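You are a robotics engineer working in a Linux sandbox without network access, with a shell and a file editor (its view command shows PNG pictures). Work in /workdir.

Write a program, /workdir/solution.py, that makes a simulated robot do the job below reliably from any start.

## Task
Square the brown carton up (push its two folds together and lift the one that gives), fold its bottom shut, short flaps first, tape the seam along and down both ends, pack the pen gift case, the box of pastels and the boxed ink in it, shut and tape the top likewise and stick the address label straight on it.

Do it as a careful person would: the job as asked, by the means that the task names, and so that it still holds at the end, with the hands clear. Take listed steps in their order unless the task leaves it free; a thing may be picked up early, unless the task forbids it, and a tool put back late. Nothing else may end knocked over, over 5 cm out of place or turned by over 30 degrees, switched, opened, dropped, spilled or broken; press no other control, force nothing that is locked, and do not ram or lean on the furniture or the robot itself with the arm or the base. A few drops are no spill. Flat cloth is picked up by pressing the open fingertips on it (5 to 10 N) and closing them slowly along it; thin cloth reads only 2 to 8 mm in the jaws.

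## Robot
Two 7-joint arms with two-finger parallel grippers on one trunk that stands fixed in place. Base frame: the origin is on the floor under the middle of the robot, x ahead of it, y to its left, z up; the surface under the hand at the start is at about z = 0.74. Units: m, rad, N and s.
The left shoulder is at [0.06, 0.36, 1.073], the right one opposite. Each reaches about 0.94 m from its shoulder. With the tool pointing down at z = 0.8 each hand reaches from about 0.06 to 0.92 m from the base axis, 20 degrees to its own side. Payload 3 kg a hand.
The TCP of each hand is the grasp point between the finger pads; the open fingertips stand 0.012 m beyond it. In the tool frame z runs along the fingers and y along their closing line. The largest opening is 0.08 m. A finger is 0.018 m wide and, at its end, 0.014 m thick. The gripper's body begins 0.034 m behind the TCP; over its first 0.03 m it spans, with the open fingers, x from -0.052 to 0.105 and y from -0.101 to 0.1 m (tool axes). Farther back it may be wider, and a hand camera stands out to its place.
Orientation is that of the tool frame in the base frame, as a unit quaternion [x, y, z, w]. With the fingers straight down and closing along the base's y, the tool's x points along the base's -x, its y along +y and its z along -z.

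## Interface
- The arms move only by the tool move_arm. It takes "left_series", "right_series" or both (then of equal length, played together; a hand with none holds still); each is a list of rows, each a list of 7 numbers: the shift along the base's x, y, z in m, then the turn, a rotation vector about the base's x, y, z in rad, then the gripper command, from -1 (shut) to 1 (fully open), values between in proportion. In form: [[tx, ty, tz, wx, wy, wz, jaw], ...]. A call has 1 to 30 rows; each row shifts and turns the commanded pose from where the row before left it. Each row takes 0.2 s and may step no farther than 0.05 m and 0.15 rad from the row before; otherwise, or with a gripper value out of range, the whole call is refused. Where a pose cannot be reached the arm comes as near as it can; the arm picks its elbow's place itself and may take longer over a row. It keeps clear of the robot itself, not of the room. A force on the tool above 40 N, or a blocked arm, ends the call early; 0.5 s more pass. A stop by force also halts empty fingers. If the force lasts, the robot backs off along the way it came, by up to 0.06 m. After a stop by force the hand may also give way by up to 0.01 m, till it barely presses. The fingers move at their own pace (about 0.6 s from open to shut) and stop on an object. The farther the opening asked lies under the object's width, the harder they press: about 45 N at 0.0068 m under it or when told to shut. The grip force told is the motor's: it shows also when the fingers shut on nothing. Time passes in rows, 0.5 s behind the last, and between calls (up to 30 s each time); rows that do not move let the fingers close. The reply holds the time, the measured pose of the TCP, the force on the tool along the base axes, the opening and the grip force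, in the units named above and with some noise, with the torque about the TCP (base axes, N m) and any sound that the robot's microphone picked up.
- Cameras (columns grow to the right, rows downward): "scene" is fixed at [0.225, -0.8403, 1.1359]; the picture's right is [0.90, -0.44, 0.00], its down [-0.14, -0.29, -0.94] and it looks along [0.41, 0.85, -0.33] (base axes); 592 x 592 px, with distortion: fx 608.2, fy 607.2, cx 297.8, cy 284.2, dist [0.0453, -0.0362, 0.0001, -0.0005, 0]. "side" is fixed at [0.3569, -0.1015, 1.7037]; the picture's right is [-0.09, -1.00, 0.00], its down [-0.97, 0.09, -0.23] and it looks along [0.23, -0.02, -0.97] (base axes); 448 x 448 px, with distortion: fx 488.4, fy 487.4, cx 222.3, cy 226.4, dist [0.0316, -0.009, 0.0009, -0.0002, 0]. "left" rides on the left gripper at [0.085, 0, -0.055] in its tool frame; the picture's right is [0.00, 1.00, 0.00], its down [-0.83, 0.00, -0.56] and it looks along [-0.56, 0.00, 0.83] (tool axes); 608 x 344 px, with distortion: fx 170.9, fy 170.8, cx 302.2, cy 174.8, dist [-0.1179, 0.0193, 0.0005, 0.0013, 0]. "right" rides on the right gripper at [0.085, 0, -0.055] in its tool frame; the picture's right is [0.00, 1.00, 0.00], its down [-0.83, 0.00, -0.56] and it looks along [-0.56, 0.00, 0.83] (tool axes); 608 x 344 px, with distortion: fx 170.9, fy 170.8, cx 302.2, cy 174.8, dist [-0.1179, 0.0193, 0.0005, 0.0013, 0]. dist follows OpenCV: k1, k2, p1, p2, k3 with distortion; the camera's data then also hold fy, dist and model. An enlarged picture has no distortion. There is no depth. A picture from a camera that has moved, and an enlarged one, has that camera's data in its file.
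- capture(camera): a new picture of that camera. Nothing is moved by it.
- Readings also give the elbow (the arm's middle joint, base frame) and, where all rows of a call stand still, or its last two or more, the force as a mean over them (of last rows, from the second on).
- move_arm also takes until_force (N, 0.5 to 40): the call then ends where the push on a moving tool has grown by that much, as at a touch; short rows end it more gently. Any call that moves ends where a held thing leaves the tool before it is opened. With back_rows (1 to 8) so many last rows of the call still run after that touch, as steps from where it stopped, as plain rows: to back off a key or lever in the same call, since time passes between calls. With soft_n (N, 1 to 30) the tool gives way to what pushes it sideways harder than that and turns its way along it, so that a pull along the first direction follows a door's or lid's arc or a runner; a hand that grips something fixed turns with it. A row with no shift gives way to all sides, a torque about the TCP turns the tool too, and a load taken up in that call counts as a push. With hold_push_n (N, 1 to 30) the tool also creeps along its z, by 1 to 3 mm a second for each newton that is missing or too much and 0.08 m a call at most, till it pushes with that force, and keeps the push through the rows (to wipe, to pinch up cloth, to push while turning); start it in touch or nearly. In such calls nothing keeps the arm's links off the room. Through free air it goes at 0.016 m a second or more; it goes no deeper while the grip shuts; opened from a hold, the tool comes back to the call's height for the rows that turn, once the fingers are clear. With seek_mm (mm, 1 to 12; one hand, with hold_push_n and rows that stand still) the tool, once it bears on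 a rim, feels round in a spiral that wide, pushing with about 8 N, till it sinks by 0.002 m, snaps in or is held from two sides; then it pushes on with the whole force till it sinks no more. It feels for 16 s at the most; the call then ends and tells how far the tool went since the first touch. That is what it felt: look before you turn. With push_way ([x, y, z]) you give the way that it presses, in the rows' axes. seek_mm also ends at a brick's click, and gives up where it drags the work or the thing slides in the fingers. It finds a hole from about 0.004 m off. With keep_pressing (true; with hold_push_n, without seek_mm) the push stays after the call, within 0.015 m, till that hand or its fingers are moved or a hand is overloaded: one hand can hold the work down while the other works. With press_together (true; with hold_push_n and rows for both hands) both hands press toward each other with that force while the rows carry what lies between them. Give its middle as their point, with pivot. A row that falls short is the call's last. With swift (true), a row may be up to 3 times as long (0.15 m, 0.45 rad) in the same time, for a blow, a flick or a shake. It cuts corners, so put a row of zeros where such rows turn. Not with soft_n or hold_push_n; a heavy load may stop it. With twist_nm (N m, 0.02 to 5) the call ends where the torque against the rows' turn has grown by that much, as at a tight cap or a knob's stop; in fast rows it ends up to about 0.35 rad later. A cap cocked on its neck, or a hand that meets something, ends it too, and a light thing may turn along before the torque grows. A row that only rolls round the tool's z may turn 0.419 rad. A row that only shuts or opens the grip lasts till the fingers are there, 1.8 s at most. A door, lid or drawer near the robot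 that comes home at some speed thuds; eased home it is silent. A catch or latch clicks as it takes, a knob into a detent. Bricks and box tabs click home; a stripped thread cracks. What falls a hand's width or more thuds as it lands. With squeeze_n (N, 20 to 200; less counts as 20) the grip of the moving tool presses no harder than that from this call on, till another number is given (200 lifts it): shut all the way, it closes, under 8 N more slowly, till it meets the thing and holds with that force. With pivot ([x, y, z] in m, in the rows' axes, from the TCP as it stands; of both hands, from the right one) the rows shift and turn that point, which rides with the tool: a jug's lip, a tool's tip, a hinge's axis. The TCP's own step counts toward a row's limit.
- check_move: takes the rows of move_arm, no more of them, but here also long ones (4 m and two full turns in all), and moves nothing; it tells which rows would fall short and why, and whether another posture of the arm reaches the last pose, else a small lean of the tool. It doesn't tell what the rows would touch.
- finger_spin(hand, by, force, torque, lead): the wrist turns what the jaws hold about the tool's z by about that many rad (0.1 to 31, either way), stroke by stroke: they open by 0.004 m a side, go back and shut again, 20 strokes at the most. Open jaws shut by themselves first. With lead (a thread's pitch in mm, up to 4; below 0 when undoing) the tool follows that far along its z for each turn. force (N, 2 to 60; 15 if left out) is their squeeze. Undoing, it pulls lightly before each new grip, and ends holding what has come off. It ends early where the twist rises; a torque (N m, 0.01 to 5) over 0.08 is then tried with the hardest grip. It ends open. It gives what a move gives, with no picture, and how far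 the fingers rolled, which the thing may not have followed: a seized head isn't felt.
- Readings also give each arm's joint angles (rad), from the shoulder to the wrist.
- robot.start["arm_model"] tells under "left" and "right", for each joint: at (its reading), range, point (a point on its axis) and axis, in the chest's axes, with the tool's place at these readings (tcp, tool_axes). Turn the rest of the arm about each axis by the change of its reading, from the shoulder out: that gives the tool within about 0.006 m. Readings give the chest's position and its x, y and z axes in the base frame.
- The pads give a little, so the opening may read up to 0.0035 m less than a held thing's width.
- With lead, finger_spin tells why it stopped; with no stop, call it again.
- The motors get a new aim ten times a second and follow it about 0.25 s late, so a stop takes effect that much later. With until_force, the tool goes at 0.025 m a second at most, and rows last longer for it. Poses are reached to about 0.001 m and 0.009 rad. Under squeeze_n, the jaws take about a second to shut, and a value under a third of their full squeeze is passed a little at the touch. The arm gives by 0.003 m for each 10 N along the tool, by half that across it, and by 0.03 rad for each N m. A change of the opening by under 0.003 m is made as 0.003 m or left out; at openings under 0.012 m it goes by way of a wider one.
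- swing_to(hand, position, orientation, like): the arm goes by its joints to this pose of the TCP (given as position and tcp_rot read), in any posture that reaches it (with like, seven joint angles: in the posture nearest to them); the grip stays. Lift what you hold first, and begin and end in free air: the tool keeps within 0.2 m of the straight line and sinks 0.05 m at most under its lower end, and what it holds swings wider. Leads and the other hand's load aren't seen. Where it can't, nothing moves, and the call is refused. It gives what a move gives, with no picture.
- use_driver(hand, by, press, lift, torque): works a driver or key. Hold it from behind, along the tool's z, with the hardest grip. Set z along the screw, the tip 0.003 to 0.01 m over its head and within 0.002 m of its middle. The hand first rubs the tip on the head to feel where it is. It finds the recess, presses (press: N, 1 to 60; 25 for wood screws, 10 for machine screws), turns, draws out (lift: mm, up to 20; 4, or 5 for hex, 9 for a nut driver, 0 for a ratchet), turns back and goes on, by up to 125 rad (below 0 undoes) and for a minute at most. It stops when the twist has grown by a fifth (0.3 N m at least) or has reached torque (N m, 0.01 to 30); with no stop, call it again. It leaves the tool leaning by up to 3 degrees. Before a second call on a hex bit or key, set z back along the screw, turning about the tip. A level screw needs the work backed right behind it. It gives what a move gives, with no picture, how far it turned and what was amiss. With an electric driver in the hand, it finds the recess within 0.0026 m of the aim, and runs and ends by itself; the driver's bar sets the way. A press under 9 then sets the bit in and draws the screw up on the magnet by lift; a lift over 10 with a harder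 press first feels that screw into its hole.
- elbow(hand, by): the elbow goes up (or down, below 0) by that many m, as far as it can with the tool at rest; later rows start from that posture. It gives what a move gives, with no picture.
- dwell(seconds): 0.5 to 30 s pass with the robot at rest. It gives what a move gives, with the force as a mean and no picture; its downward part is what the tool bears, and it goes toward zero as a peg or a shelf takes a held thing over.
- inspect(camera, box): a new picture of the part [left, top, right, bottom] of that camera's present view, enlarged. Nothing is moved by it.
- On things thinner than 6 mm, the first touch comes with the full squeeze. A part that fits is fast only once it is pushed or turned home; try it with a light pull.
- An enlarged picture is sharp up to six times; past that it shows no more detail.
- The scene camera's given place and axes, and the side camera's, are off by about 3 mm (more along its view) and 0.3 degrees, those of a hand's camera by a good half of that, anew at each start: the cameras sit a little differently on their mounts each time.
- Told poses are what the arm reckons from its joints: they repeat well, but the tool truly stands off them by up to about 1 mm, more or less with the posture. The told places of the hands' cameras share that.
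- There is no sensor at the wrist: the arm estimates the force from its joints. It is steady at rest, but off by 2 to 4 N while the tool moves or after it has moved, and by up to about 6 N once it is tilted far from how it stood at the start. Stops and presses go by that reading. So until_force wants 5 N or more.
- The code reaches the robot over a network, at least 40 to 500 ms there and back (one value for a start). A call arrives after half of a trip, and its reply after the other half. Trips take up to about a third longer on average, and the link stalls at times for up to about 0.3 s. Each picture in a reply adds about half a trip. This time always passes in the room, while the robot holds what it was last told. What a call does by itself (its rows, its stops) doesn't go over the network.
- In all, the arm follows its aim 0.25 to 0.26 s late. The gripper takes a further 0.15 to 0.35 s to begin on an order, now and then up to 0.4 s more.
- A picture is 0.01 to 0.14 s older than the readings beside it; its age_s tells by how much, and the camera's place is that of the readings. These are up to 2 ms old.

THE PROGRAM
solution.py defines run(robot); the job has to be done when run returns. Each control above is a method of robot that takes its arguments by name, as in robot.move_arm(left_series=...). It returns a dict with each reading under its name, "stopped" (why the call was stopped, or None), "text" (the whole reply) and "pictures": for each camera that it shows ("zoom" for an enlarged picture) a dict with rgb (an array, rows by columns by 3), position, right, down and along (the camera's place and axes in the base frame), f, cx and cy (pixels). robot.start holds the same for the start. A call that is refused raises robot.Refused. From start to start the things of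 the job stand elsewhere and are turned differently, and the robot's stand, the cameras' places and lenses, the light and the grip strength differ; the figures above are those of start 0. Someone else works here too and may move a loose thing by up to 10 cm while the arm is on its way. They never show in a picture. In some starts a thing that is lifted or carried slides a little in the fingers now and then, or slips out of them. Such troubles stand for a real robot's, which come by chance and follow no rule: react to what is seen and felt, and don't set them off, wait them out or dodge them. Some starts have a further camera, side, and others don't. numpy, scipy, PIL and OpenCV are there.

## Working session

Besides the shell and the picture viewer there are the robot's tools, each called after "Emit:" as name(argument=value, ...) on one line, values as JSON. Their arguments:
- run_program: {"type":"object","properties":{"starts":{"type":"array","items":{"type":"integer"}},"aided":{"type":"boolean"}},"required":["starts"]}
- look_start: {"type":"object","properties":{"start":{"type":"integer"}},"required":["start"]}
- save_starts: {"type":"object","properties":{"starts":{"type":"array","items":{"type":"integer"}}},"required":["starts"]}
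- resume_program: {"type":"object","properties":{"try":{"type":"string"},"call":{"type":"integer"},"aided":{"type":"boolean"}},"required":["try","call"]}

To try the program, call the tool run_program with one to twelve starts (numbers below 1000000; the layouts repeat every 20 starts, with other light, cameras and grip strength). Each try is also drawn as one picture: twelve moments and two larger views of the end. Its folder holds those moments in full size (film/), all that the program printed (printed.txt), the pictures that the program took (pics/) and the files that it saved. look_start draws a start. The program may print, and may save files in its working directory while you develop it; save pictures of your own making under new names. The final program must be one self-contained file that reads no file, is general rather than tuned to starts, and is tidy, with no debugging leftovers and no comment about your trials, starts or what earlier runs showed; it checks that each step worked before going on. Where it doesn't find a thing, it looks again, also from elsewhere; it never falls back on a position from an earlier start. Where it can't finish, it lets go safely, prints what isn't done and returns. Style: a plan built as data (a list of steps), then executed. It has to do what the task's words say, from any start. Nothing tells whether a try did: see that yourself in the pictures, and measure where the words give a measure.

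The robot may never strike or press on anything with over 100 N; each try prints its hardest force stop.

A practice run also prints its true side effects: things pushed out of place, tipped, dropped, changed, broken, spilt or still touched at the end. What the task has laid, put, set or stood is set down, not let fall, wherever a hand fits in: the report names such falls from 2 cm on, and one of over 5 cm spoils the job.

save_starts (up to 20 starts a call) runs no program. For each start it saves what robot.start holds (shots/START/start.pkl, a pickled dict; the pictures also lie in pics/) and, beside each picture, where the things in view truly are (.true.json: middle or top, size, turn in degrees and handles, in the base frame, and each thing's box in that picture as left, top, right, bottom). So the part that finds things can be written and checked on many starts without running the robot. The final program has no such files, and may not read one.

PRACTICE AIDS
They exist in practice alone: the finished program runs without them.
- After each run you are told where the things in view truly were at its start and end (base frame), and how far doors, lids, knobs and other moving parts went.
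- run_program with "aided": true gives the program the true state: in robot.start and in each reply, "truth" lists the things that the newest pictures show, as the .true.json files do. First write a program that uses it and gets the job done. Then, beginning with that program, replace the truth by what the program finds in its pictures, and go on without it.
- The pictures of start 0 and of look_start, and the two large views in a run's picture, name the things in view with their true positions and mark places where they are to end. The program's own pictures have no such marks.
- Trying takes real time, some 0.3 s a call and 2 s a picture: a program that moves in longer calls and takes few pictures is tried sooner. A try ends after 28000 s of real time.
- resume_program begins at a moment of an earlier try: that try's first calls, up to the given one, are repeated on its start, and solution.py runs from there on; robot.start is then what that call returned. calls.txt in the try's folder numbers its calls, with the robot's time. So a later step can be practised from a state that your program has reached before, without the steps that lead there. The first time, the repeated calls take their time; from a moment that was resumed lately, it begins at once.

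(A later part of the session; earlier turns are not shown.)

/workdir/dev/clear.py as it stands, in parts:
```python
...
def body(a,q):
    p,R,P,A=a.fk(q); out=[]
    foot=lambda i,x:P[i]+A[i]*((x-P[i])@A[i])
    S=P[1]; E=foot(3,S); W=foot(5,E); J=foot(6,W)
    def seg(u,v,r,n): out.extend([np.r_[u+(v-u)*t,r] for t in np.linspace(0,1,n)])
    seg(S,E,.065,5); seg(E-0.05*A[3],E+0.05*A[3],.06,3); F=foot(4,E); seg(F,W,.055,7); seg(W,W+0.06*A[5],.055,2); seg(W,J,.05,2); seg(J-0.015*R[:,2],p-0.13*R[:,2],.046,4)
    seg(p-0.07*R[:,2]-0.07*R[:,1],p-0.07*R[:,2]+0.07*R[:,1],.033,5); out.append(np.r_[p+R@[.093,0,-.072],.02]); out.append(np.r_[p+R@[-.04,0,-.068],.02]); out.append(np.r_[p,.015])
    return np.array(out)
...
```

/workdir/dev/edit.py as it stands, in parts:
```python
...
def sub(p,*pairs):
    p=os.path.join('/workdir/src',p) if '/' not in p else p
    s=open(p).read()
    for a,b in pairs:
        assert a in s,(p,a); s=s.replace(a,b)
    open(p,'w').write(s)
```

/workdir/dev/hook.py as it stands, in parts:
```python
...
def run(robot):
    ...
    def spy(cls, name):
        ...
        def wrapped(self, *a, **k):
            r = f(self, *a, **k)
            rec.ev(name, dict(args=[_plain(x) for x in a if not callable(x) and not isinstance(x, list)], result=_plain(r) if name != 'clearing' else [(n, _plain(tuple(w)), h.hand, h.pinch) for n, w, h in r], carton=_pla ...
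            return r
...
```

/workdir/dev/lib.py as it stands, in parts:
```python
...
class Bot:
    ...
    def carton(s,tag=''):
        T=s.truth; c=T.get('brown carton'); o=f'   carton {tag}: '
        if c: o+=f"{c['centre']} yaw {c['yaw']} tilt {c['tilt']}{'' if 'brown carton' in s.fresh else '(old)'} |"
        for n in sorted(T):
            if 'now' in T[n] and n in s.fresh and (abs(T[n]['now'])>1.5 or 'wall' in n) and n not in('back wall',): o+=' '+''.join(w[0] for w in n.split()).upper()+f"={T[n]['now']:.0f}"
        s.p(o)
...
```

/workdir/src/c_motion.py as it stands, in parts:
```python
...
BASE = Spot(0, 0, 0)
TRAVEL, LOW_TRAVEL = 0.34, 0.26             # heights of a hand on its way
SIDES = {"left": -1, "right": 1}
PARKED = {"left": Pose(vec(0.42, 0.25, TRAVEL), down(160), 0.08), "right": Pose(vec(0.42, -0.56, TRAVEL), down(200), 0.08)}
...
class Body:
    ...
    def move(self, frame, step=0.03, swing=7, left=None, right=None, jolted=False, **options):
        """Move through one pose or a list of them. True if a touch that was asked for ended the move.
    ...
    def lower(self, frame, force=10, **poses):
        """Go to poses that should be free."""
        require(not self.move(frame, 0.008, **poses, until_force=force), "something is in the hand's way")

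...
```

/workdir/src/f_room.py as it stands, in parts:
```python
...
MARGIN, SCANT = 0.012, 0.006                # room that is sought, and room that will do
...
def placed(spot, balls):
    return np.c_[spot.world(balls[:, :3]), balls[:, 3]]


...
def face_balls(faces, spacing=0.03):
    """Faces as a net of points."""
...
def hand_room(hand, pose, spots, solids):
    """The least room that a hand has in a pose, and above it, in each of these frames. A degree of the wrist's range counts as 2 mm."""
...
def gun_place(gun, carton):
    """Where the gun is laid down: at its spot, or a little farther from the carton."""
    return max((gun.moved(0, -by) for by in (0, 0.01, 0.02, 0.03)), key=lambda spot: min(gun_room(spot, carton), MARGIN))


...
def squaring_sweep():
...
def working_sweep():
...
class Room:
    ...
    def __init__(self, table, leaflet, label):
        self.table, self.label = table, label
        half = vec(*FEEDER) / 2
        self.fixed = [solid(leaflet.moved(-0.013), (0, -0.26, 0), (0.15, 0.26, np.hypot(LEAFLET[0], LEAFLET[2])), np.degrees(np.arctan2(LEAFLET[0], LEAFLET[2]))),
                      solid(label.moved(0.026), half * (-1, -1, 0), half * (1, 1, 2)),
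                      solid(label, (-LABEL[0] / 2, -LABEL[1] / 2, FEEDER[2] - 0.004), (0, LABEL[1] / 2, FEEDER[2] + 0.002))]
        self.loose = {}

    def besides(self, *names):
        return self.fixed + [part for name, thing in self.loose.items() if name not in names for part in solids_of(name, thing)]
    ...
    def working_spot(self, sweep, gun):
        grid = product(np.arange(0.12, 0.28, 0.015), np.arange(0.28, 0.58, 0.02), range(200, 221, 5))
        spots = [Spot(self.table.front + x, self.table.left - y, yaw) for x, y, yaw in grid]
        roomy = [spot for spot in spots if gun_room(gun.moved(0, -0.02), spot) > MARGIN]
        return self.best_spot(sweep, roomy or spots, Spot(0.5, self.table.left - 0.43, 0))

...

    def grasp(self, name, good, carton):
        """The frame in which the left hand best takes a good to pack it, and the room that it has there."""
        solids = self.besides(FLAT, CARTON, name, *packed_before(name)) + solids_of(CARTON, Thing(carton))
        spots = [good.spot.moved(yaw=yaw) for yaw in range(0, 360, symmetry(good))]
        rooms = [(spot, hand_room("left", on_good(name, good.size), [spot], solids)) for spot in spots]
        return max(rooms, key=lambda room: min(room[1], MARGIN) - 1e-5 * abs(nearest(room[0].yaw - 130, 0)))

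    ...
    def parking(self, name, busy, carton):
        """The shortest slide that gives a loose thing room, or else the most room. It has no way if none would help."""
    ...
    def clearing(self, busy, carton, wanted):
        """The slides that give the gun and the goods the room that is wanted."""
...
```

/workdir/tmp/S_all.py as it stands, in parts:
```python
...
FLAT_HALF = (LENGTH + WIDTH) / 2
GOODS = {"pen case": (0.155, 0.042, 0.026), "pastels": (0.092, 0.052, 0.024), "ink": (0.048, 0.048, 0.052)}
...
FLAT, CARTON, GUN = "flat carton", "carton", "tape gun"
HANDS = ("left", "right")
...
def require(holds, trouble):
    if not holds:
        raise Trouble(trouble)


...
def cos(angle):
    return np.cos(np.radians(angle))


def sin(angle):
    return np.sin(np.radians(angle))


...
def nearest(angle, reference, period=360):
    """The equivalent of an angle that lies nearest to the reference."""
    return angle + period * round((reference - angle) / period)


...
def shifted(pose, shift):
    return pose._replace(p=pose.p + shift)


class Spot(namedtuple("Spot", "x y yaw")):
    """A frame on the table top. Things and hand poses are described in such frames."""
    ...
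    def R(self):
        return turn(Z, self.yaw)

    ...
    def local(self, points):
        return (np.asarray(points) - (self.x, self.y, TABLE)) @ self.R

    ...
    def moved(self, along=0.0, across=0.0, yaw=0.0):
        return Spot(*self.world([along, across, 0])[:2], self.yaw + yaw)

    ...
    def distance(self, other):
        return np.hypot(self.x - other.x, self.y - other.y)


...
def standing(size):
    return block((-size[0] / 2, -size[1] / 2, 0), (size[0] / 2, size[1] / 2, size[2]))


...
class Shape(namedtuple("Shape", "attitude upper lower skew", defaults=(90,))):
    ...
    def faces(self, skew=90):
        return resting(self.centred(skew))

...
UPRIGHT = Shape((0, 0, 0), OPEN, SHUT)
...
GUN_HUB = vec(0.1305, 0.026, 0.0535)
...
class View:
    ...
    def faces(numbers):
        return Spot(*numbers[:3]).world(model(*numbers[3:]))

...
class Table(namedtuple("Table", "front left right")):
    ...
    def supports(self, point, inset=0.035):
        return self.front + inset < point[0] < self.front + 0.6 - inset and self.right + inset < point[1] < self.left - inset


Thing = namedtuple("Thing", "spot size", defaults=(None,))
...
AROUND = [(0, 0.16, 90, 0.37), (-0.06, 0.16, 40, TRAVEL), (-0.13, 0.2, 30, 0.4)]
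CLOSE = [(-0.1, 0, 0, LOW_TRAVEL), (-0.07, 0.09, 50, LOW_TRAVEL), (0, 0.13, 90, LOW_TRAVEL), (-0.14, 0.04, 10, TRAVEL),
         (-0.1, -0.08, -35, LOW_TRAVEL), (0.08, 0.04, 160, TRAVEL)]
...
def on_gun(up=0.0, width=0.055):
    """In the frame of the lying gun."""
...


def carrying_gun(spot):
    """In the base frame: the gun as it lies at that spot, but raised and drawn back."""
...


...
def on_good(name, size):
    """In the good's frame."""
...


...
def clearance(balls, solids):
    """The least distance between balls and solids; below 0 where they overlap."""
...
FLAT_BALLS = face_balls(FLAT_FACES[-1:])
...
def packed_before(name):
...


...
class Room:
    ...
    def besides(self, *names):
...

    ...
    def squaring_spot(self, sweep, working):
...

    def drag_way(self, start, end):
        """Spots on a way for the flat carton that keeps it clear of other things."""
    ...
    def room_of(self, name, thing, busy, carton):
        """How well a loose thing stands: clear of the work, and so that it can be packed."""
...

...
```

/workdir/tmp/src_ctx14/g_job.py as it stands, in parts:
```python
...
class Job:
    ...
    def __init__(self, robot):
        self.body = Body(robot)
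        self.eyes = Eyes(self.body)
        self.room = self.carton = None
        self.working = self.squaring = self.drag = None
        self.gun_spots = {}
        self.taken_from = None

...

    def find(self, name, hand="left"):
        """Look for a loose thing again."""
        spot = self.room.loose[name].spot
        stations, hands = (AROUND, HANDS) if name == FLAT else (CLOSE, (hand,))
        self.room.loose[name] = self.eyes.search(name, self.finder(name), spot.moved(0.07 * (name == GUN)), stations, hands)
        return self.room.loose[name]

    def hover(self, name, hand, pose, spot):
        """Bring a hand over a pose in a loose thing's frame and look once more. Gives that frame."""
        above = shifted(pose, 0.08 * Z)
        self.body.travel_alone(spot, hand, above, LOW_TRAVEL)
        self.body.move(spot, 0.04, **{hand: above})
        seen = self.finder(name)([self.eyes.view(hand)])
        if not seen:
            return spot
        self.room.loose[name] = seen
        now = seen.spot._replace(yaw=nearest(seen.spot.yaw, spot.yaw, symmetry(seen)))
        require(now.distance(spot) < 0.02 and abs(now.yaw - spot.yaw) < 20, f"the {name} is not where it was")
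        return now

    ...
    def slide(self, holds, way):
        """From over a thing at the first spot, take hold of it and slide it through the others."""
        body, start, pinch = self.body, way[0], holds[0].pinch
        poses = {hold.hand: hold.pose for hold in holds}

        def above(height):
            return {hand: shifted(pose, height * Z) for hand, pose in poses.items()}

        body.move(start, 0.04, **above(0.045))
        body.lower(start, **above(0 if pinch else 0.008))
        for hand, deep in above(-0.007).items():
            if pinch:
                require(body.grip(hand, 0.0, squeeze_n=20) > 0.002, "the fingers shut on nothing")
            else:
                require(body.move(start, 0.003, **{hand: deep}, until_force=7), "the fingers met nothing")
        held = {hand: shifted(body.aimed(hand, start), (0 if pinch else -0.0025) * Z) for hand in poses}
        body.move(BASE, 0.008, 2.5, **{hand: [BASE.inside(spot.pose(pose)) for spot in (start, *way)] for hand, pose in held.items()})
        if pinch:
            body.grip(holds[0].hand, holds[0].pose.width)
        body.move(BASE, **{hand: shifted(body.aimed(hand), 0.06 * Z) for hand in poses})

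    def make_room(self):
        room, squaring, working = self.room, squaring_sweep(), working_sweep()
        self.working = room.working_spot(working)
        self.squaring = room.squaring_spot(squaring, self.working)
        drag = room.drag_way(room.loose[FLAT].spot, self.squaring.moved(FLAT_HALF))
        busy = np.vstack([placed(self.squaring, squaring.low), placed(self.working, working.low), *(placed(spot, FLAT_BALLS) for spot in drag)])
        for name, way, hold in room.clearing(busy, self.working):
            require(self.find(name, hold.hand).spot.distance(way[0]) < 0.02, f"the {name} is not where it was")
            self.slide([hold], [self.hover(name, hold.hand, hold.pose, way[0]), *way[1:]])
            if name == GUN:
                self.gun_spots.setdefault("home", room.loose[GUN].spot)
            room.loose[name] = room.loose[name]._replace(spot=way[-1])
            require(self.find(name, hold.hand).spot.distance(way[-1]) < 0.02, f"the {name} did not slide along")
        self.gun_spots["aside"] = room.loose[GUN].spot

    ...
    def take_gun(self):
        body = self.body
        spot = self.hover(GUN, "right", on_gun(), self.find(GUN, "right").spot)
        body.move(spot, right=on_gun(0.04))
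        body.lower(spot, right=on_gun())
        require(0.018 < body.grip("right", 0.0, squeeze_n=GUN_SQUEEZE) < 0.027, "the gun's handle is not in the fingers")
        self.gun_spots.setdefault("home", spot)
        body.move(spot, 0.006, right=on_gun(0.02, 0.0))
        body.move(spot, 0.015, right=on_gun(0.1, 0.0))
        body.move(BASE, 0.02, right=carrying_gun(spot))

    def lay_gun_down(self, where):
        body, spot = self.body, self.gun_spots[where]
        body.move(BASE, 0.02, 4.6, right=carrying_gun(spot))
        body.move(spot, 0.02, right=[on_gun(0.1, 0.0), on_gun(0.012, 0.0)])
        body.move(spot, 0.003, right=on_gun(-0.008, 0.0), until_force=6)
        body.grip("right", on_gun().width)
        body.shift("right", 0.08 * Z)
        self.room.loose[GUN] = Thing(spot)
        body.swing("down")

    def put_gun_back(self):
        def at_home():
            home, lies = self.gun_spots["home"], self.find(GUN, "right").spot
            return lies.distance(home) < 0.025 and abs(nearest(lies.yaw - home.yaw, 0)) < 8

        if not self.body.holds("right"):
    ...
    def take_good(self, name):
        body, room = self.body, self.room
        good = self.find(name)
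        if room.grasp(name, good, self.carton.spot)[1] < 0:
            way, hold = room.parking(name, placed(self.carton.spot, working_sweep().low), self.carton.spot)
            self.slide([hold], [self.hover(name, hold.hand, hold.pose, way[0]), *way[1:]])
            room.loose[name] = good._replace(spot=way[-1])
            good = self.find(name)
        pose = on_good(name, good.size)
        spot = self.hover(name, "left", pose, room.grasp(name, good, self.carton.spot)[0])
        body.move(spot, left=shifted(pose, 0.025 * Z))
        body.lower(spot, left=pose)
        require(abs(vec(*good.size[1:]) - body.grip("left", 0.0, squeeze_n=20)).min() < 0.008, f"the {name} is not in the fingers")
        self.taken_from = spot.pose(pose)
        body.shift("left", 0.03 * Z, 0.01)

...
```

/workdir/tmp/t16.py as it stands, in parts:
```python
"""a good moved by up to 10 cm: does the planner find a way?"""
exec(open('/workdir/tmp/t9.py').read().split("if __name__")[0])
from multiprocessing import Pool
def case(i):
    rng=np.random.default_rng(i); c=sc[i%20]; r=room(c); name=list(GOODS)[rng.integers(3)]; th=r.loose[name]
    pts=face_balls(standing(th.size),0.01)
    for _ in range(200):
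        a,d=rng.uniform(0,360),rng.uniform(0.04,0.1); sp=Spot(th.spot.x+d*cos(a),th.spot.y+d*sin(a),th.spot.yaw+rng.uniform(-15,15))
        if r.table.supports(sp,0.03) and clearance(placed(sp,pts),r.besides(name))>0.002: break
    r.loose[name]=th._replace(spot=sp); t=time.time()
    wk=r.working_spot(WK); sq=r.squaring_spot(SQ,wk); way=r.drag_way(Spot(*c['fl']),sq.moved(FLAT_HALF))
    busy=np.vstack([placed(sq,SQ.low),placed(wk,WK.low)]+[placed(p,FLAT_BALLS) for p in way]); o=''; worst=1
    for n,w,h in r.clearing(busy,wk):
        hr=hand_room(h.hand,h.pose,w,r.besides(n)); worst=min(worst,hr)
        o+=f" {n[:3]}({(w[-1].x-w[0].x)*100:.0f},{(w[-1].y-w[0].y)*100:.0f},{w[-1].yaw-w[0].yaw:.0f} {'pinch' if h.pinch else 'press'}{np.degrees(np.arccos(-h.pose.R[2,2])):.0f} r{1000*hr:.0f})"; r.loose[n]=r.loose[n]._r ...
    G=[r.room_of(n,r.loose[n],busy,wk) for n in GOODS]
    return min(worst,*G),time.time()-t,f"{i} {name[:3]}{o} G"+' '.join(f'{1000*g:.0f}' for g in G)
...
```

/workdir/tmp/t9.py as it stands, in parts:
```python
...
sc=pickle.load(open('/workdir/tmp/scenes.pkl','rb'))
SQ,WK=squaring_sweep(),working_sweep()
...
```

```bash
cd /workdir && python - <<'E'
import sys; sys.path.insert(0,'dev')
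from edit import sub
sub('src/g_job.py',
('''    def find(self, name, hand="left"):
        """Look for a loose thing again."""
        spot = self.room.loose[name].spot
        stations, hands = (AROUND, HANDS) if name == FLAT else (CLOSE, (hand,))
''','''    def find(self, name):
        """Look for a loose thing again."""
        spot = self.room.loose[name].spot
        stations, hands = (AROUND, HANDS) if name == FLAT else (CLOSE, ("right" if name == GUN else "left",))
'''),
('''        body.move(start, 0.04, **above(0.045))
''','''        body.move(start, 0.04, **above(HOVER))
'''),
('''        above = shifted(pose, 0.08 * Z)
''','''        above = shifted(pose, HOVER * Z)
'''),
('''    def make_room(self):
        room, squaring, working = self.room, squaring_sweep(), working_sweep()
        self.working = room.working_spot(working)
''','''    def clear_away(self, busy, carton, wanted):
        """Slide the loose things that lack room."""
        room = self.room
        for _, name, way, hold in room.clearing(busy, carton, wanted):
            self.slide([hold], [self.hover(name, hold.hand, hold.pose, way[0]), *way[1:]])
            if name == GUN:
                self.gun_spots.setdefault("home", room.loose[GUN].spot)
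            room.loose[name] = room.loose[name]._replace(spot=way[-1])
            require(self.find(name).spot.distance(way[-1]) < MARGIN, f"the {name} did not slide along")

    def make_room(self):
        room, squaring, working = self.room, squaring_sweep(), working_sweep()
        for name in (*GOODS, GUN):
            self.find(name)
        self.working = room.working_spot(working, self.gun_spots.get("home", room.loose[GUN].spot))
'''),
('''        for name, way, hold in room.clearing(busy, self.working):
            require(self.find(name, hold.hand).spot.distance(way[0]) < 0.02, f"the {name} is not where it was")
            self.slide([hold], [self.hover(name, hold.hand, hold.pose, way[0]), *way[1:]])
            if name == GUN:
                self.gun_spots.setdefault("home", room.loose[GUN].spot)
            room.loose[name] = room.loose[name]._replace(spot=way[-1])
            require(self.find(name, hold.hand).spot.distance(way[-1]) < 0.02, f"the {name} did not slide along")
''','''        self.clear_away(busy, self.working, SCANT)
'''),
('''self.find(GUN, "right").spot)
        body.move(spot, right=on_gun(0.04))
''','''self.find(GUN).spot)
'''),
('''        body, spot = self.body, self.gun_spots[where]
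        body.move(BASE, 0.02, 4.6, right=carrying_gun(spot))
        body.move(spot, 0.02, right=[on_gun(0.1, 0.0), on_gun(0.012, 0.0)])
''','''        body, spot = self.body, gun_place(self.gun_spots[where], self.carton.spot)
        body.move(BASE, 0.02, 4.6, right=carrying_gun(spot))
        body.move(spot, 0.02, right=on_gun(0.1, 0.0))
        body.lower(spot, 20, right=on_gun(0.012, 0.0))
'''),
('''            home, lies = self.gun_spots["home"], self.find(GUN, "right").spot
            return lies.distance(home) < 0.025 and abs(nearest(lies.yaw - home.yaw, 0)) < 8
''','''            home, lies = (spot.moved(*GUN_HUB[:2]) for spot in (self.gun_spots["home"], self.find(GUN).spot))
            return lies.distance(home) < 0.04 and abs(nearest(lies.yaw - home.yaw, 0)) < 8
'''),
('''        good = self.find(name)
        if room.grasp(name, good, self.carton.spot)[1] < 0:
            way, hold = room.parking(name, placed(self.carton.spot, working_sweep().low), self.carton.spot)
            self.slide([hold], [self.hover(name, hold.hand, hold.pose, way[0]), *way[1:]])
            room.loose[name] = good._replace(spot=way[-1])
            good = self.find(name)
        pose = on_good(name, good.size)
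        spot = self.hover(name, "left", pose, room.grasp(name, good, self.carton.spot)[0])
        body.move(spot, left=shifted(pose, 0.025 * Z))
        body.lower(spot, left=pose)
''','''        for other in reversed(GOODS):
            if other in room.loose:
                self.find(other)
        self.clear_away(placed(self.carton.spot, face_balls(UPRIGHT.faces())), self.carton.spot, 0.002)
        pose = on_good(name, room.loose[name].size)
        spot = self.hover(name, "left", pose, room.grasp(name, room.loose[name], self.carton.spot)[0])
        room.vain.append(spot)
        body.lower(spot, left=pose)
        room.vain.pop()
'''),
('''self.working = self.squaring = self.drag = None''','''self.working = self.squaring = None'''))
sub('src/c_motion.py',('''SIDES = {''','''HOVER = 0.08                                # from this far over a thing a hand comes down with care
SIDES = {'''))
sub('src/f_room.py',('''        self.loose = {}
''','''        self.loose = {}
        self.vain = []                      # frames in which the hand did not get down to a good
'''),
('''        rooms = [(spot, hand_room("left", on_good(name, good.size), [spot], solids)) for spot in spots]
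''','''        rooms = [(spot, min(hand_room("left", on_good(name, good.size), [spot], solids), self.novelty(spot))) for spot in spots]
'''),
('''    def grasp(self, name, good, carton):''','''    def novelty(self, spot):
        """How far a frame is from those in which the hand was stopped."""
        return min((spot.distance(other) + 0.001 * abs(nearest(spot.yaw - other.yaw, 0)) - MARGIN for other in self.vain), default=1.0)

    def grasp(self, name, good, carton):'''))
sub('dev/hook.py',("for n, w, h in r]","for _, n, w, h in r]"))
sub('tmp/t9.py',("wk=r.working_spot(WK)","wk=r.working_spot(WK,r.loose[GUN].spot)"),("for n,w,h in r.clearing(busy,wk):","for _,n,w,h in r.clearing(busy,wk,SCANT):"))
sub('tmp/t16.py',("wk=r.working_spot(WK)","wk=r.working_spot(WK,r.loose[GUN].spot)"),("for n,w,h in r.clearing(busy,wk):","for _,n,w,h in r.clearing(busy,wk,SCANT):"),("{'pinch' if","{h.hand[0]} {'pinch' if"))
E
(python tmp/t9.py 1 > tmp/t9.out 2>&1 &) ; sleep 150; cat tmp/t9.out
```

```text
 0 f0.41 l0.21 L0.43 | 0.53 -0.08 -90 m31 | 0.53 -0.23 215 m31 (fix[71, 42, 51] reach19) pas(-2,2,0) G9 17 13 8 2.6s
 1 f0.32 l0.16 L0.43 | 0.43 -0.25 -90 m33 | 0.47 -0.26 220 m20 (fix[65, 38, 19] reach18) tap(14,-4,0) pas(-4,10,-50) G13 24 22 8 4.2s
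 2 f0.36 l0.31 L0.43 | 0.48 0.05 -90 m92 | 0.53 -0.09 210 m25 (fix[36, 42, 51] reach13) tap(6,-10,0) pas(-0,4,0) ink(6,2,0) G13 17 17 13 3.1s
 3 f0.32 l0.21 L0.43 | 0.43 -0.09 -90 m32 | 0.47 -0.25 220 m26 (fix[62, 46, 41] reach20) pen(-0,2,0) ink(2,-0,0) G9 20 24 17 2.7s
 4 f0.32 l0.16 L0.33 | 0.47 -0.10 -90 m44 | 0.47 -0.30 210 m4 (fix[3, 80, 62] reach5) tap(10,-6,0) G13 14 26 9 2.9s
 5 f0.27 l0.31 L0.42 | 0.40 -0.01 -90 m50 | 0.48 -0.21 220 m14 (fix[15, 56, 41] reach39) tap(12,-10,0) pas(-2,4,0) G9 37 25 20 4.1s
 6 f0.41 l0.21 L0.44 | 0.53 -0.03 -90 m32 | 0.53 -0.21 215 m30 (fix[111, 63, 60] reach18) pen(-0,2,0) pas(-2,8,-25) ink(24,-0,0) G9 22 18 16 5.3s
 7 f0.27 l0.26 L0.42 | 0.39 -0.06 -90 m45 | 0.46 -0.24 220 m21 (fix[25, 54, 33] reach19) tap(12,-6,0) pas(-0,-2,25) G10 11 14 14 4.3s
 8 f0.31 l0.16 L0.45 | 0.45 -0.14 -90 m39 | 0.48 -0.28 215 m28 (fix[60, 60, 38] reach19) tap(14,-10,0) pen(-0,2,-25) pas(-2,4,-25) ink(10,2,25) G12 15 13 17 4.2s
 9 f0.36 l0.21 L0.43 | 0.48 -0.08 -90 m51 | 0.48 -0.25 220 m39 (fix[54, 107, 104] reach34) tap(10,-6,0) G13 11 35 15 2.7s
10 f0.32 l0.26 L0.39 | 0.43 -0.16 -90 m31 | 0.48 -0.24 220 m26 (fix[26, 43, 26] reach37) tap(18,2,-25) pas(-2,-0,50) ink(-0,-0,25) G12 35 12 13 4.3s
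11 f0.36 l0.16 L0.46 | 0.48 -0.16 -90 m37 | 0.48 -0.28 220 m25 (fix[70, 50, 69] reach13) tap(10,-6,0) pas(-0,-0,50) ink(2,-0,0) G16 24 26 13 2.9s
12 f0.34 l0.31 L0.34 | 0.46 0.02 -90 m53 | 0.46 -0.23 220 m14 (fix[14, 140, 119] reach21) tap(10,-6,0) pas(-0,-0,25) G9 31 18 16 3.9s
13 f0.36 l0.11 L0.41 | 0.48 -0.18 -90 m54 | 0.48 -0.27 215 m25 (fix[80, 71, 79] reach24) tap(10,-2,0) pen(-2,8,0) pas(-2,2,50) G18 23 20 18 3.2s
14 f0.41 l0.21 L0.45 | 0.53 -0.05 -90 m73 | 0.53 -0.21 215 m28 (fix[101, 86, 91] reach16) tap(4,-4,-25) pen(-0,2,0) pas(-0,-0,25) ink(-2,2,0) G13 24 32 15 2.9s
15 f0.32 l0.16 L0.38 | 0.47 -0.11 -90 m69 | 0.47 -0.28 215 m19 (fix[18, 76, 85] reach16) ink(4,2,0) G7 22 10 20 2.7s
16 f0.42 l0.21 L0.43 | 0.54 -0.06 -90 m45 | 0.54 -0.23 215 m22 (fix[75, 88, 72] reach10) tap(8,-6,0) pas(-0,-0,50) G12 10 28 8 7.2s
17 f0.33 l0.16 L0.40 | 0.45 -0.13 -90 m27 | 0.48 -0.28 215 m26 (fix[30, 46, 25] reach19) tap(18,-8,0) pas(-0,2,0) ink(8,6,0) G12 28 26 15 3.3s
18 f0.33 l0.16 L0.39 | 0.45 -0.16 -90 m35 | 0.47 -0.28 215 m15 (fix[15, 54, 45] reach16) tap(2,-4,0) pen(-0,4,25) pas(-0,2,50) G9 13 27 8 4.3s
19 f0.38 l0.16 L0.41 | 0.50 -0.10 -90 m34 | 0.50 -0.26 215 m29 (fix[50, 83, 60] reach22) tap(10,-4,-25) pen(-0,-0,-25) pas(-0,4,0) G14 14 22 15 2.8s
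```

```bash
cd /workdir && python - <<'E'
import sys; sys.path.insert(0,'dev')
from edit import sub
sub('src/g_job.py',('''        room.vain.append(spot)
        body.lower(spot, left=pose)
        room.vain.pop()
''','''        try:
            body.lower(spot, left=pose)
        except Trouble:
            room.vain.append(spot)
            raise
'''))
E
cat > tmp/t18.py <<'E'
"""a good moved by up to 10 cm at packing time"""
exec(open('/workdir/tmp/t9.py').read().split("if __name__")[0])
from multiprocessing import Pool
def case(s):
    c=sc[s]; r=room(c); out=[]
    wk=r.working_spot(WK,r.loose[GUN].spot); sq=r.squaring_spot(SQ,wk); way=r.drag_way(Spot(*c['fl']),sq.moved(FLAT_HALF))
    busy=np.vstack([placed(sq,SQ.low),placed(wk,WK.low)]+[placed(p,FLAT_BALLS) for p in way])
    for _,n,w,h in r.clearing(busy,wk,SCANT): r.loose[n]=r.loose[n]._replace(spot=w[-1])
    del r.loose[FLAT]; r.loose[CARTON]=Thing(wk); base=dict(r.loose); busy=placed(wk,face_balls(UPRIGHT.faces()))
    for k in range(int(sys.argv[1])):
        rng=np.random.default_rng(100*s+k); name=list(GOODS)[k%3]; r.loose={n:t for n,t in base.items() if n not in packed_before(name)}; th=r.loose[name]
        pts=face_balls(standing(th.size),0.01)
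        for _ in range(200):
            a,d=rng.uniform(0,360),rng.uniform(0.04,0.1); sp=Spot(th.spot.x+d*cos(a),th.spot.y+d*sin(a),th.spot.yaw+rng.uniform(-15,15))
            if r.table.supports(sp,0.03) and clearance(placed(sp,pts),r.besides(name))>0.002: break
        r.loose[name]=th._replace(spot=sp); t=time.time(); o=''; worst=1
        pickle.dump((s,{n:(tuple(t.spot),t.size) for n,t in r.loose.items()}),open(f'/workdir/tmp/mc/{s}_{k}.pkl','wb'))
        for _,n,w,h in r.clearing(busy,wk,0.002):
            hr=hand_room(h.hand,h.pose,w,r.besides(n)); worst=min(worst,hr)
            o+=f" {n[:3]}({(w[-1].x-w[0].x)*100:.0f},{(w[-1].y-w[0].y)*100:.0f},{w[-1].yaw-w[0].yaw:.0f} {h.hand[0]} {'pinch' if h.pinch else 'press'}{np.degrees(np.arccos(-h.pose.R[2,2])):.0f} r{1000*hr:.0f})"; r.loose[n]=r.loose[n]._replace(spot=w[-1])
        G=[r.room_of(n,r.loose[n],busy,wk) for n in GOODS if n in r.loose]
        l=wk.local([sp.x,sp.y,0])
        out.append((min(worst,*G),time.time()-t,f"{s}_{k} {name[:3]} at {l[0]:.2f},{l[1]:.2f},{nearest(sp.yaw-wk.yaw,0,180):.0f}{o} G"+' '.join(f'{1000*g:.0f}' for g in G),bool(o)))
    return out
if __name__=='__main__':
    res=sum(Pool().map(case,range(20),1),[])
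    for w,t,o,_ in res:
        if w<0.002: print(o,f'{t:.0f}s')
    print(len(res),'cases',sum(x[3] for x in res),'with slides',sum(x[0]<0 for x in res),'bad; time',np.percentile([x[1] for x in res],[50,90,100]).round())
E
mkdir -p tmp/mc; time python tmp/t18.py 9; time python tmp/t16.py 60
```

```text
1_4 pas at -0.16,-0.15,-73 pas(-2,4,0 l press0 r-7) G11 15 19s
3_2 ink at -0.15,-0.13,74 ink(2,2,0 l pinch0 r-3) G14 28s
3_5 ink at -0.14,-0.14,57 ink(-0,2,0 l pinch0 r-7) G-0 31s
3_8 ink at -0.14,-0.16,69 ink(-2,4,0 l pinch0 r-2) G10 24s
6_1 pas at -0.22,-0.18,25 pas(-4,2,0 l pinch0 r-2) G8 16 5s
9_1 pas at -0.26,-0.20,-42 pas(-0,2,0 l pinch0 r-3) G7 36 14s
11_5 ink at -0.13,-0.10,-56 ink(2,4,0 l pinch25 r-3) G8 31s
13_1 pas at -0.16,-0.11,-71 pas(-0,4,0 l press0 r-8) G7 18 19s
13_7 pas at -0.15,-0.10,-79 pas(-0,2,0 l pinch50 r-21) G-10 18 63s
19_7 pas at -0.19,-0.16,18 pas(-2,4,0 l pinch0 r-2) G4 20 7s
180 cases 62 with slides 10 bad; time [ 0.  0. 63.]
0 bad; time [ 4.  8. 61.]
real	3m39.078s
user	6m25.491s
sys	0m0.196s

real	2m44.552s
user	5m23.759s
sys	0m0.120s
```

```bash
cd /workdir && dev/go snap=2 && python -m pyflakes solution.py 2>/dev/null | head
```

```text
(no output)
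```

Emit:
run_program(starts=[65,78,69,77,61,62,63,64,66,68,73,79])

```text
start 65: the program crashed; ended at 609 s after 312 calls; force stops 1, the hardest at 40 N; side effects: none; picture: runs/127_start65/film.png
truly, at the start (base frame, m): brown carton middle [0.465, -0.071, 0.742], turned -88.0 degrees; pen gift case middle [0.317, 0.183, 0.753], turned -91.0 degrees; brown carton inside top [0.423, -0.073, 0.813], turned -88.0 degrees; box of pastels middle [0.425, 0.191, 0.752], turned 80.0 degrees; boxed ink middle [0.478, 0.093, 0.766], turned -159.0 degrees; address label middle [0.592, 0.166, 0.815], turned -56.0 degrees; carton leaflet middle [0.784, -0.177, 0.873], turned -88.0 degrees; label feeder middle [0.613, 0.18, 0.777], turned -56.0 degrees; brown carton back top flap middle [0.553, -0.209, 0.751], turned to 0.0 degrees (shut 90.0, open 0.0); brown carton front top flap middle [0.549, -0.069, 0.742], turned to 0.0 degrees (shut 90.0, open 0.0); brown carton left top flap middle [0.544, -0.034, 0.748], turned to 0.0 degrees (shut 90.0, open 0.0); brown carton back wall middle [0.469, -0.211, 0.751], turned to 178.0 degrees (shut 90.0, open 0.0); brown carton left wall middle [0.464, -0.036, 0.748], turned to 2.0 degrees (shut 90.0, open 0.0); brown carton back bottom flap middle [0.385, -0.214, 0.751], turned to 0.0 degrees (shut 90.0, open 0.0); blue tape gun middle [0.497, -0.409, 0.769], turned 18.0 degrees; brown carton front bottom flap middle [0.381, -0.074, 0.742], turned to 0.0 degrees (shut 90.0, open 0.0)
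truly, at the end (base frame, m): brown carton middle [0.429, -0.158, 0.79], turned 41.0 degrees; pen gift case middle [0.313, 0.124, 0.753], turned -91.0 degrees; brown carton inside top [0.477, -0.212, 0.748], turned 41.0 degrees; box of pastels middle [0.407, 0.23, 0.752], turned 80.0 degrees; boxed ink middle [0.478, 0.093, 0.766], turned -159.0 degrees; address label middle [0.592, 0.166, 0.815], turned -56.0 degrees; brown carton front top flap middle [0.406, -0.132, 0.846], turned to -77.0 degrees (shut 90.0, open 0.0); label feeder middle [0.613, 0.18, 0.777], turned -56.0 degrees; brown carton front bottom flap middle [0.453, -0.185, 0.742], turned to 90.3 degrees (shut 90.0, open 0.0); brown carton left top flap middle [0.397, -0.283, 0.87], turned to 0.0 degrees (shut 90.0, open 0.0); brown carton right wall middle [0.557, -0.141, 0.79], turned to 89.7 degrees (shut 90.0, open 0.0); brown carton right bottom flap middle [0.53, -0.165, 0.746], turned to 90.0 degrees (shut 90.0, open 0.0); brown carton right top flap middle [0.557, -0.141, 0.87], turned to 0.7 degrees (shut 90.0, open 0.0); brown carton back top flap middle [0.548, -0.292, 0.846], turned to -77.2 degrees (shut 90.0, open 0.0); brown carton left bottom flap middle [0.423, -0.259, 0.746], turned to 90.0 degrees (shut 90.0, open 0.0); brown carton back bottom flap middle [0.501, -0.239, 0.742], turned to 90.3 degrees (shut 90.0, open 0.0)
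truly, parts that move: brown carton back top flap turns from 90 (shut) to 0 (open) degrees: 0 at the start, -134.1 to 2.5 on the way, -77.2 at the end; brown carton front top flap turns from 90 (shut) to 0 (open) degrees: 0 at the start, -134.1 to 1.5 on the way, -77 at the end; brown carton left top flap turns from 90 (shut) to 0 (open) degrees: 0 at the start, 0 to 0 on the way, 0 at the end; brown carton back wall turns from 90 (shut) to 0 (open) degrees: 178 at the start, 45 to 178 on the way, 90.3 at the end; brown carton left wall turns from 90 (shut) to 0 (open) degrees: 2 at the start, 2 to 135 on the way, 89.7 at the end; brown carton back bottom flap turns from 90 (shut) to 0 (open) degrees: 0 at the start, -0.3 to 90.4 on the way, 90.3 at the end; brown carton front bottom flap turns from 90 (shut) to 0 (open) degrees: 0 at the start, 0 to 90.4 on the way, 90.3 at the end; brown carton left bottom flap turns from 90 (shut) to 0 (open) degrees: 0 at the start, 0 to 156.7 on the way, 90 at the end
legs [[62], [59]]
Traceback (most recent call last):
  File "solution.py", line 2025, in run
    if not perform(rec, job, step):
           ~~~~~~~^^^^^^^^^^^^^^^^
  File "solution.py", line 1908, in perform
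    if attempt(robot, step.says, step.do, job, *step.arguments):
       ~~~~~~~^^^^^^^^^^^^^^^^^^^^^^^^^^^^^^^^^^^^^^^^^^^^^^^^^
  File "solution.py", line 2003, in attempt
    action(*arguments)
    ~~~~~~^^^^^^^^^^^^
  File "solution.py", line 1768, in pack
    self.take_good(name)
    ~~~~~~~~~~~~~~^^^^^^
  File "solution.py", line 1747, in take_good
    require(abs(vec(*good.size[1:]) - body.grip("left", 0.0, squeeze_n=20)).min() < 0.008, f"the {name} is not in the fingers")
                     ^^^^
NameError: name 'good' is not defined

start 78: the program crashed; ended at 715 s after 308 calls; force stops 0; side effects: none; picture: runs/127_start78/film.png
truly, at the start (base frame, m): brown carton middle [0.47, -0.25, 0.742], turned -70.0 degrees; pen gift case middle [0.425, -0.03, 0.753], turned 113.0 degrees; brown carton inside top [0.431, -0.265, 0.813], turned -70.0 degrees; box of pastels middle [0.526, 0.071, 0.752], turned -79.0 degrees; boxed ink middle [0.629, -0.166, 0.766], turned -23.0 degrees; address label middle [0.615, 0.013, 0.815], turned -94.0 degrees; label feeder middle [0.641, 0.012, 0.777], turned -94.0 degrees; brown carton back wall middle [0.519, -0.382, 0.751], turned to 178.0 degrees (shut 90.0, open 0.0); brown carton back bottom flap middle [0.44, -0.411, 0.751], turned to 0.0 degrees (shut 90.0, open 0.0); brown carton back top flap middle [0.597, -0.353, 0.751], turned to 0.0 degrees (shut 90.0, open 0.0); blue tape gun middle [0.591, -0.622, 0.769], turned 15.0 degrees; brown carton front bottom flap middle [0.392, -0.28, 0.742], turned to 0.0 degrees (shut 90.0, open 0.0); brown carton left wall middle [0.458, -0.217, 0.748], turned to 2.0 degrees (shut 90.0, open 0.0); brown carton front top flap middle [0.549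, -0.221, 0.742], turned to 0.0 degrees (shut 90.0, open 0.0); brown carton left bottom flap middle [0.383, -0.245, 0.748], turned to 0.0 degrees (shut 90.0, open 0.0); brown carton left top flap middle [0.533, -0.19, 0.748], turned to 0.0 degrees (shut 90.0, open 0.0)
truly, at the end (base frame, m): brown carton middle [0.42, -0.225, 0.79], turned 35.0 degrees; pen gift case middle [0.405, 0.012, 0.753], turned 139.0 degrees; brown carton inside top [0.462, -0.284, 0.748], turned 35.0 degrees; box of pastels middle [0.505, 0.072, 0.752], turned -29.0 degrees; boxed ink middle [0.629, -0.166, 0.766], turned -23.0 degrees; address label middle [0.615, 0.013, 0.815], turned -94.0 degrees; brown carton front top flap middle [0.4, -0.197, 0.845], turned to -79.5 degrees (shut 90.0, open 0.0); label feeder middle [0.641, 0.012, 0.777], turned -94.0 degrees; brown carton left top flap middle [0.375, -0.346, 0.87], turned to 0.0 degrees (shut 90.0, open 0.0); brown carton back top flap middle [0.524, -0.37, 0.845], turned to -78.3 degrees (shut 90.0, open 0.0); brown carton front bottom flap middle [0.441, -0.254, 0.742], turned to 90.3 degrees (shut 90.0, open 0.0); brown carton right wall middle [0.549, -0.222, 0.79], turned to 89.5 degrees (shut 90.0, open 0.0); brown carton right bottom flap middle [0.52, -0.243, 0.746], turned to 90.0 degrees (shut 90.0, open 0.0); brown carton right top flap middle [0.549, -0.222, 0.87], turned to 0.1 degrees (shut 90.0, open 0.0); brown carton left wall middle [0.375, -0.346, 0.79], turned to 89.5 degrees (shut 90.0, open 0.0); blue tape gun middle [0.589, -0.62, 0.769], turned 14.0 degrees
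truly, parts that move: brown carton back wall turns from 90 (shut) to 0 (open) degrees: 178 at the start, 45 to 178 on the way, 90.5 at the end; brown carton back bottom flap turns from 90 (shut) to 0 (open) degrees: 0 at the start, -0.2 to 90.4 on the way, 90.3 at the end; brown carton back top flap turns from 90 (shut) to 0 (open) degrees: 0 at the start, -134.8 to 2.3 on the way, -78.3 at the end; brown carton front bottom flap turns from 90 (shut) to 0 (open) degrees: 0 at the start, 0 to 90.5 on the way, 90.3 at the end; brown carton left wall turns from 90 (shut) to 0 (open) degrees: 2 at the start, 2 to 135 on the way, 89.5 at the end; brown carton front top flap turns from 90 (shut) to 0 (open) degrees: 0 at the start, -137.1 to 1.5 on the way, -79.5 at the end; brown carton left bottom flap turns from 90 (shut) to 0 (open) degrees: 0 at the start, 0 to 157.7 on the way, 90 at the end; brown carton left top flap turns from 90 (shut) to 0 (open) degrees: 0 at the start, 0 to 0 on the way, 0 at the end
legs [[40], [59]]
Traceback (most recent call last):
  File "solution.py", line 2025, in run
    if not perform(rec, job, step):
           ~~~~~~~^^^^^^^^^^^^^^^^
  File "solution.py", line 1908, in perform
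    if attempt(robot, step.says, step.do, job, *step.arguments):
       ~~~~~~~^^^^^^^^^^^^^^^^^^^^^^^^^^^^^^^^^^^^^^^^^^^^^^^^^
  File "solution.py", line 2003, in attempt
    action(*arguments)
    ~~~~~~^^^^^^^^^^^^
  File "solution.py", line 1768, in pack
    self.take_good(name)
    ~~~~~~~~~~~~~~^^^^^^
  File "solution.py", line 1747, in take_good
    require(abs(vec(*good.size[1:]) - body.grip("left", 0.0, squeeze_n=20)).min() < 0.008, f"the {name} is not in the fingers")
                     ^^^^
NameError: name 'good' is not defined

start 69: the program crashed; ended at 589 s after 291 calls; force stops 1, the hardest at 40 N; side effects: none; picture: runs/127_start69/film.png
truly, at the start (base frame, m): brown carton middle [0.54, -0.17, 0.742], turned -90.0 degrees; pen gift case middle [0.45, 0.075, 0.753], turned -93.0 degrees; brown carton inside top [0.498, -0.17, 0.813], turned -90.0 degrees; box of pastels middle [0.563, 0.166, 0.752], turned -178.0 degrees; boxed ink middle [0.54, 0.01, 0.766], turned -84.0 degrees; address label middle [0.66, 0.1, 0.815], turned -90.0 degrees; label feeder middle [0.686, 0.1, 0.777], turned -90.0 degrees; brown carton back wall middle [0.54, -0.31, 0.751], turned to 178.0 degrees (shut 90.0, open 0.0); brown carton left wall middle [0.54, -0.135, 0.748], turned to 2.0 degrees (shut 90.0, open 0.0); brown carton back top flap middle [0.624, -0.31, 0.751], turned to 0.0 degrees (shut 90.0, open 0.0); brown carton back bottom flap middle [0.456, -0.31, 0.751], turned to 0.0 degrees (shut 90.0, open 0.0); brown carton front top flap middle [0.624, -0.17, 0.742], turned to 0.0 degrees (shut 90.0, open 0.0); brown carton front bottom flap middle [0.456, -0.17, 0.742], turned to 0.0 degrees (shut 90.0, open 0.0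); brown carton left top flap middle [0.62, -0.135, 0.748], turned to 0.0 degrees (shut 90.0, open 0.0); brown carton left bottom flap middle [0.46, -0.135, 0.748], turned to 0.0 degrees (shut 90.0, open 0.0); carton leaflet middle [0.884, -0.24, 0.873], turned -90.0 degrees
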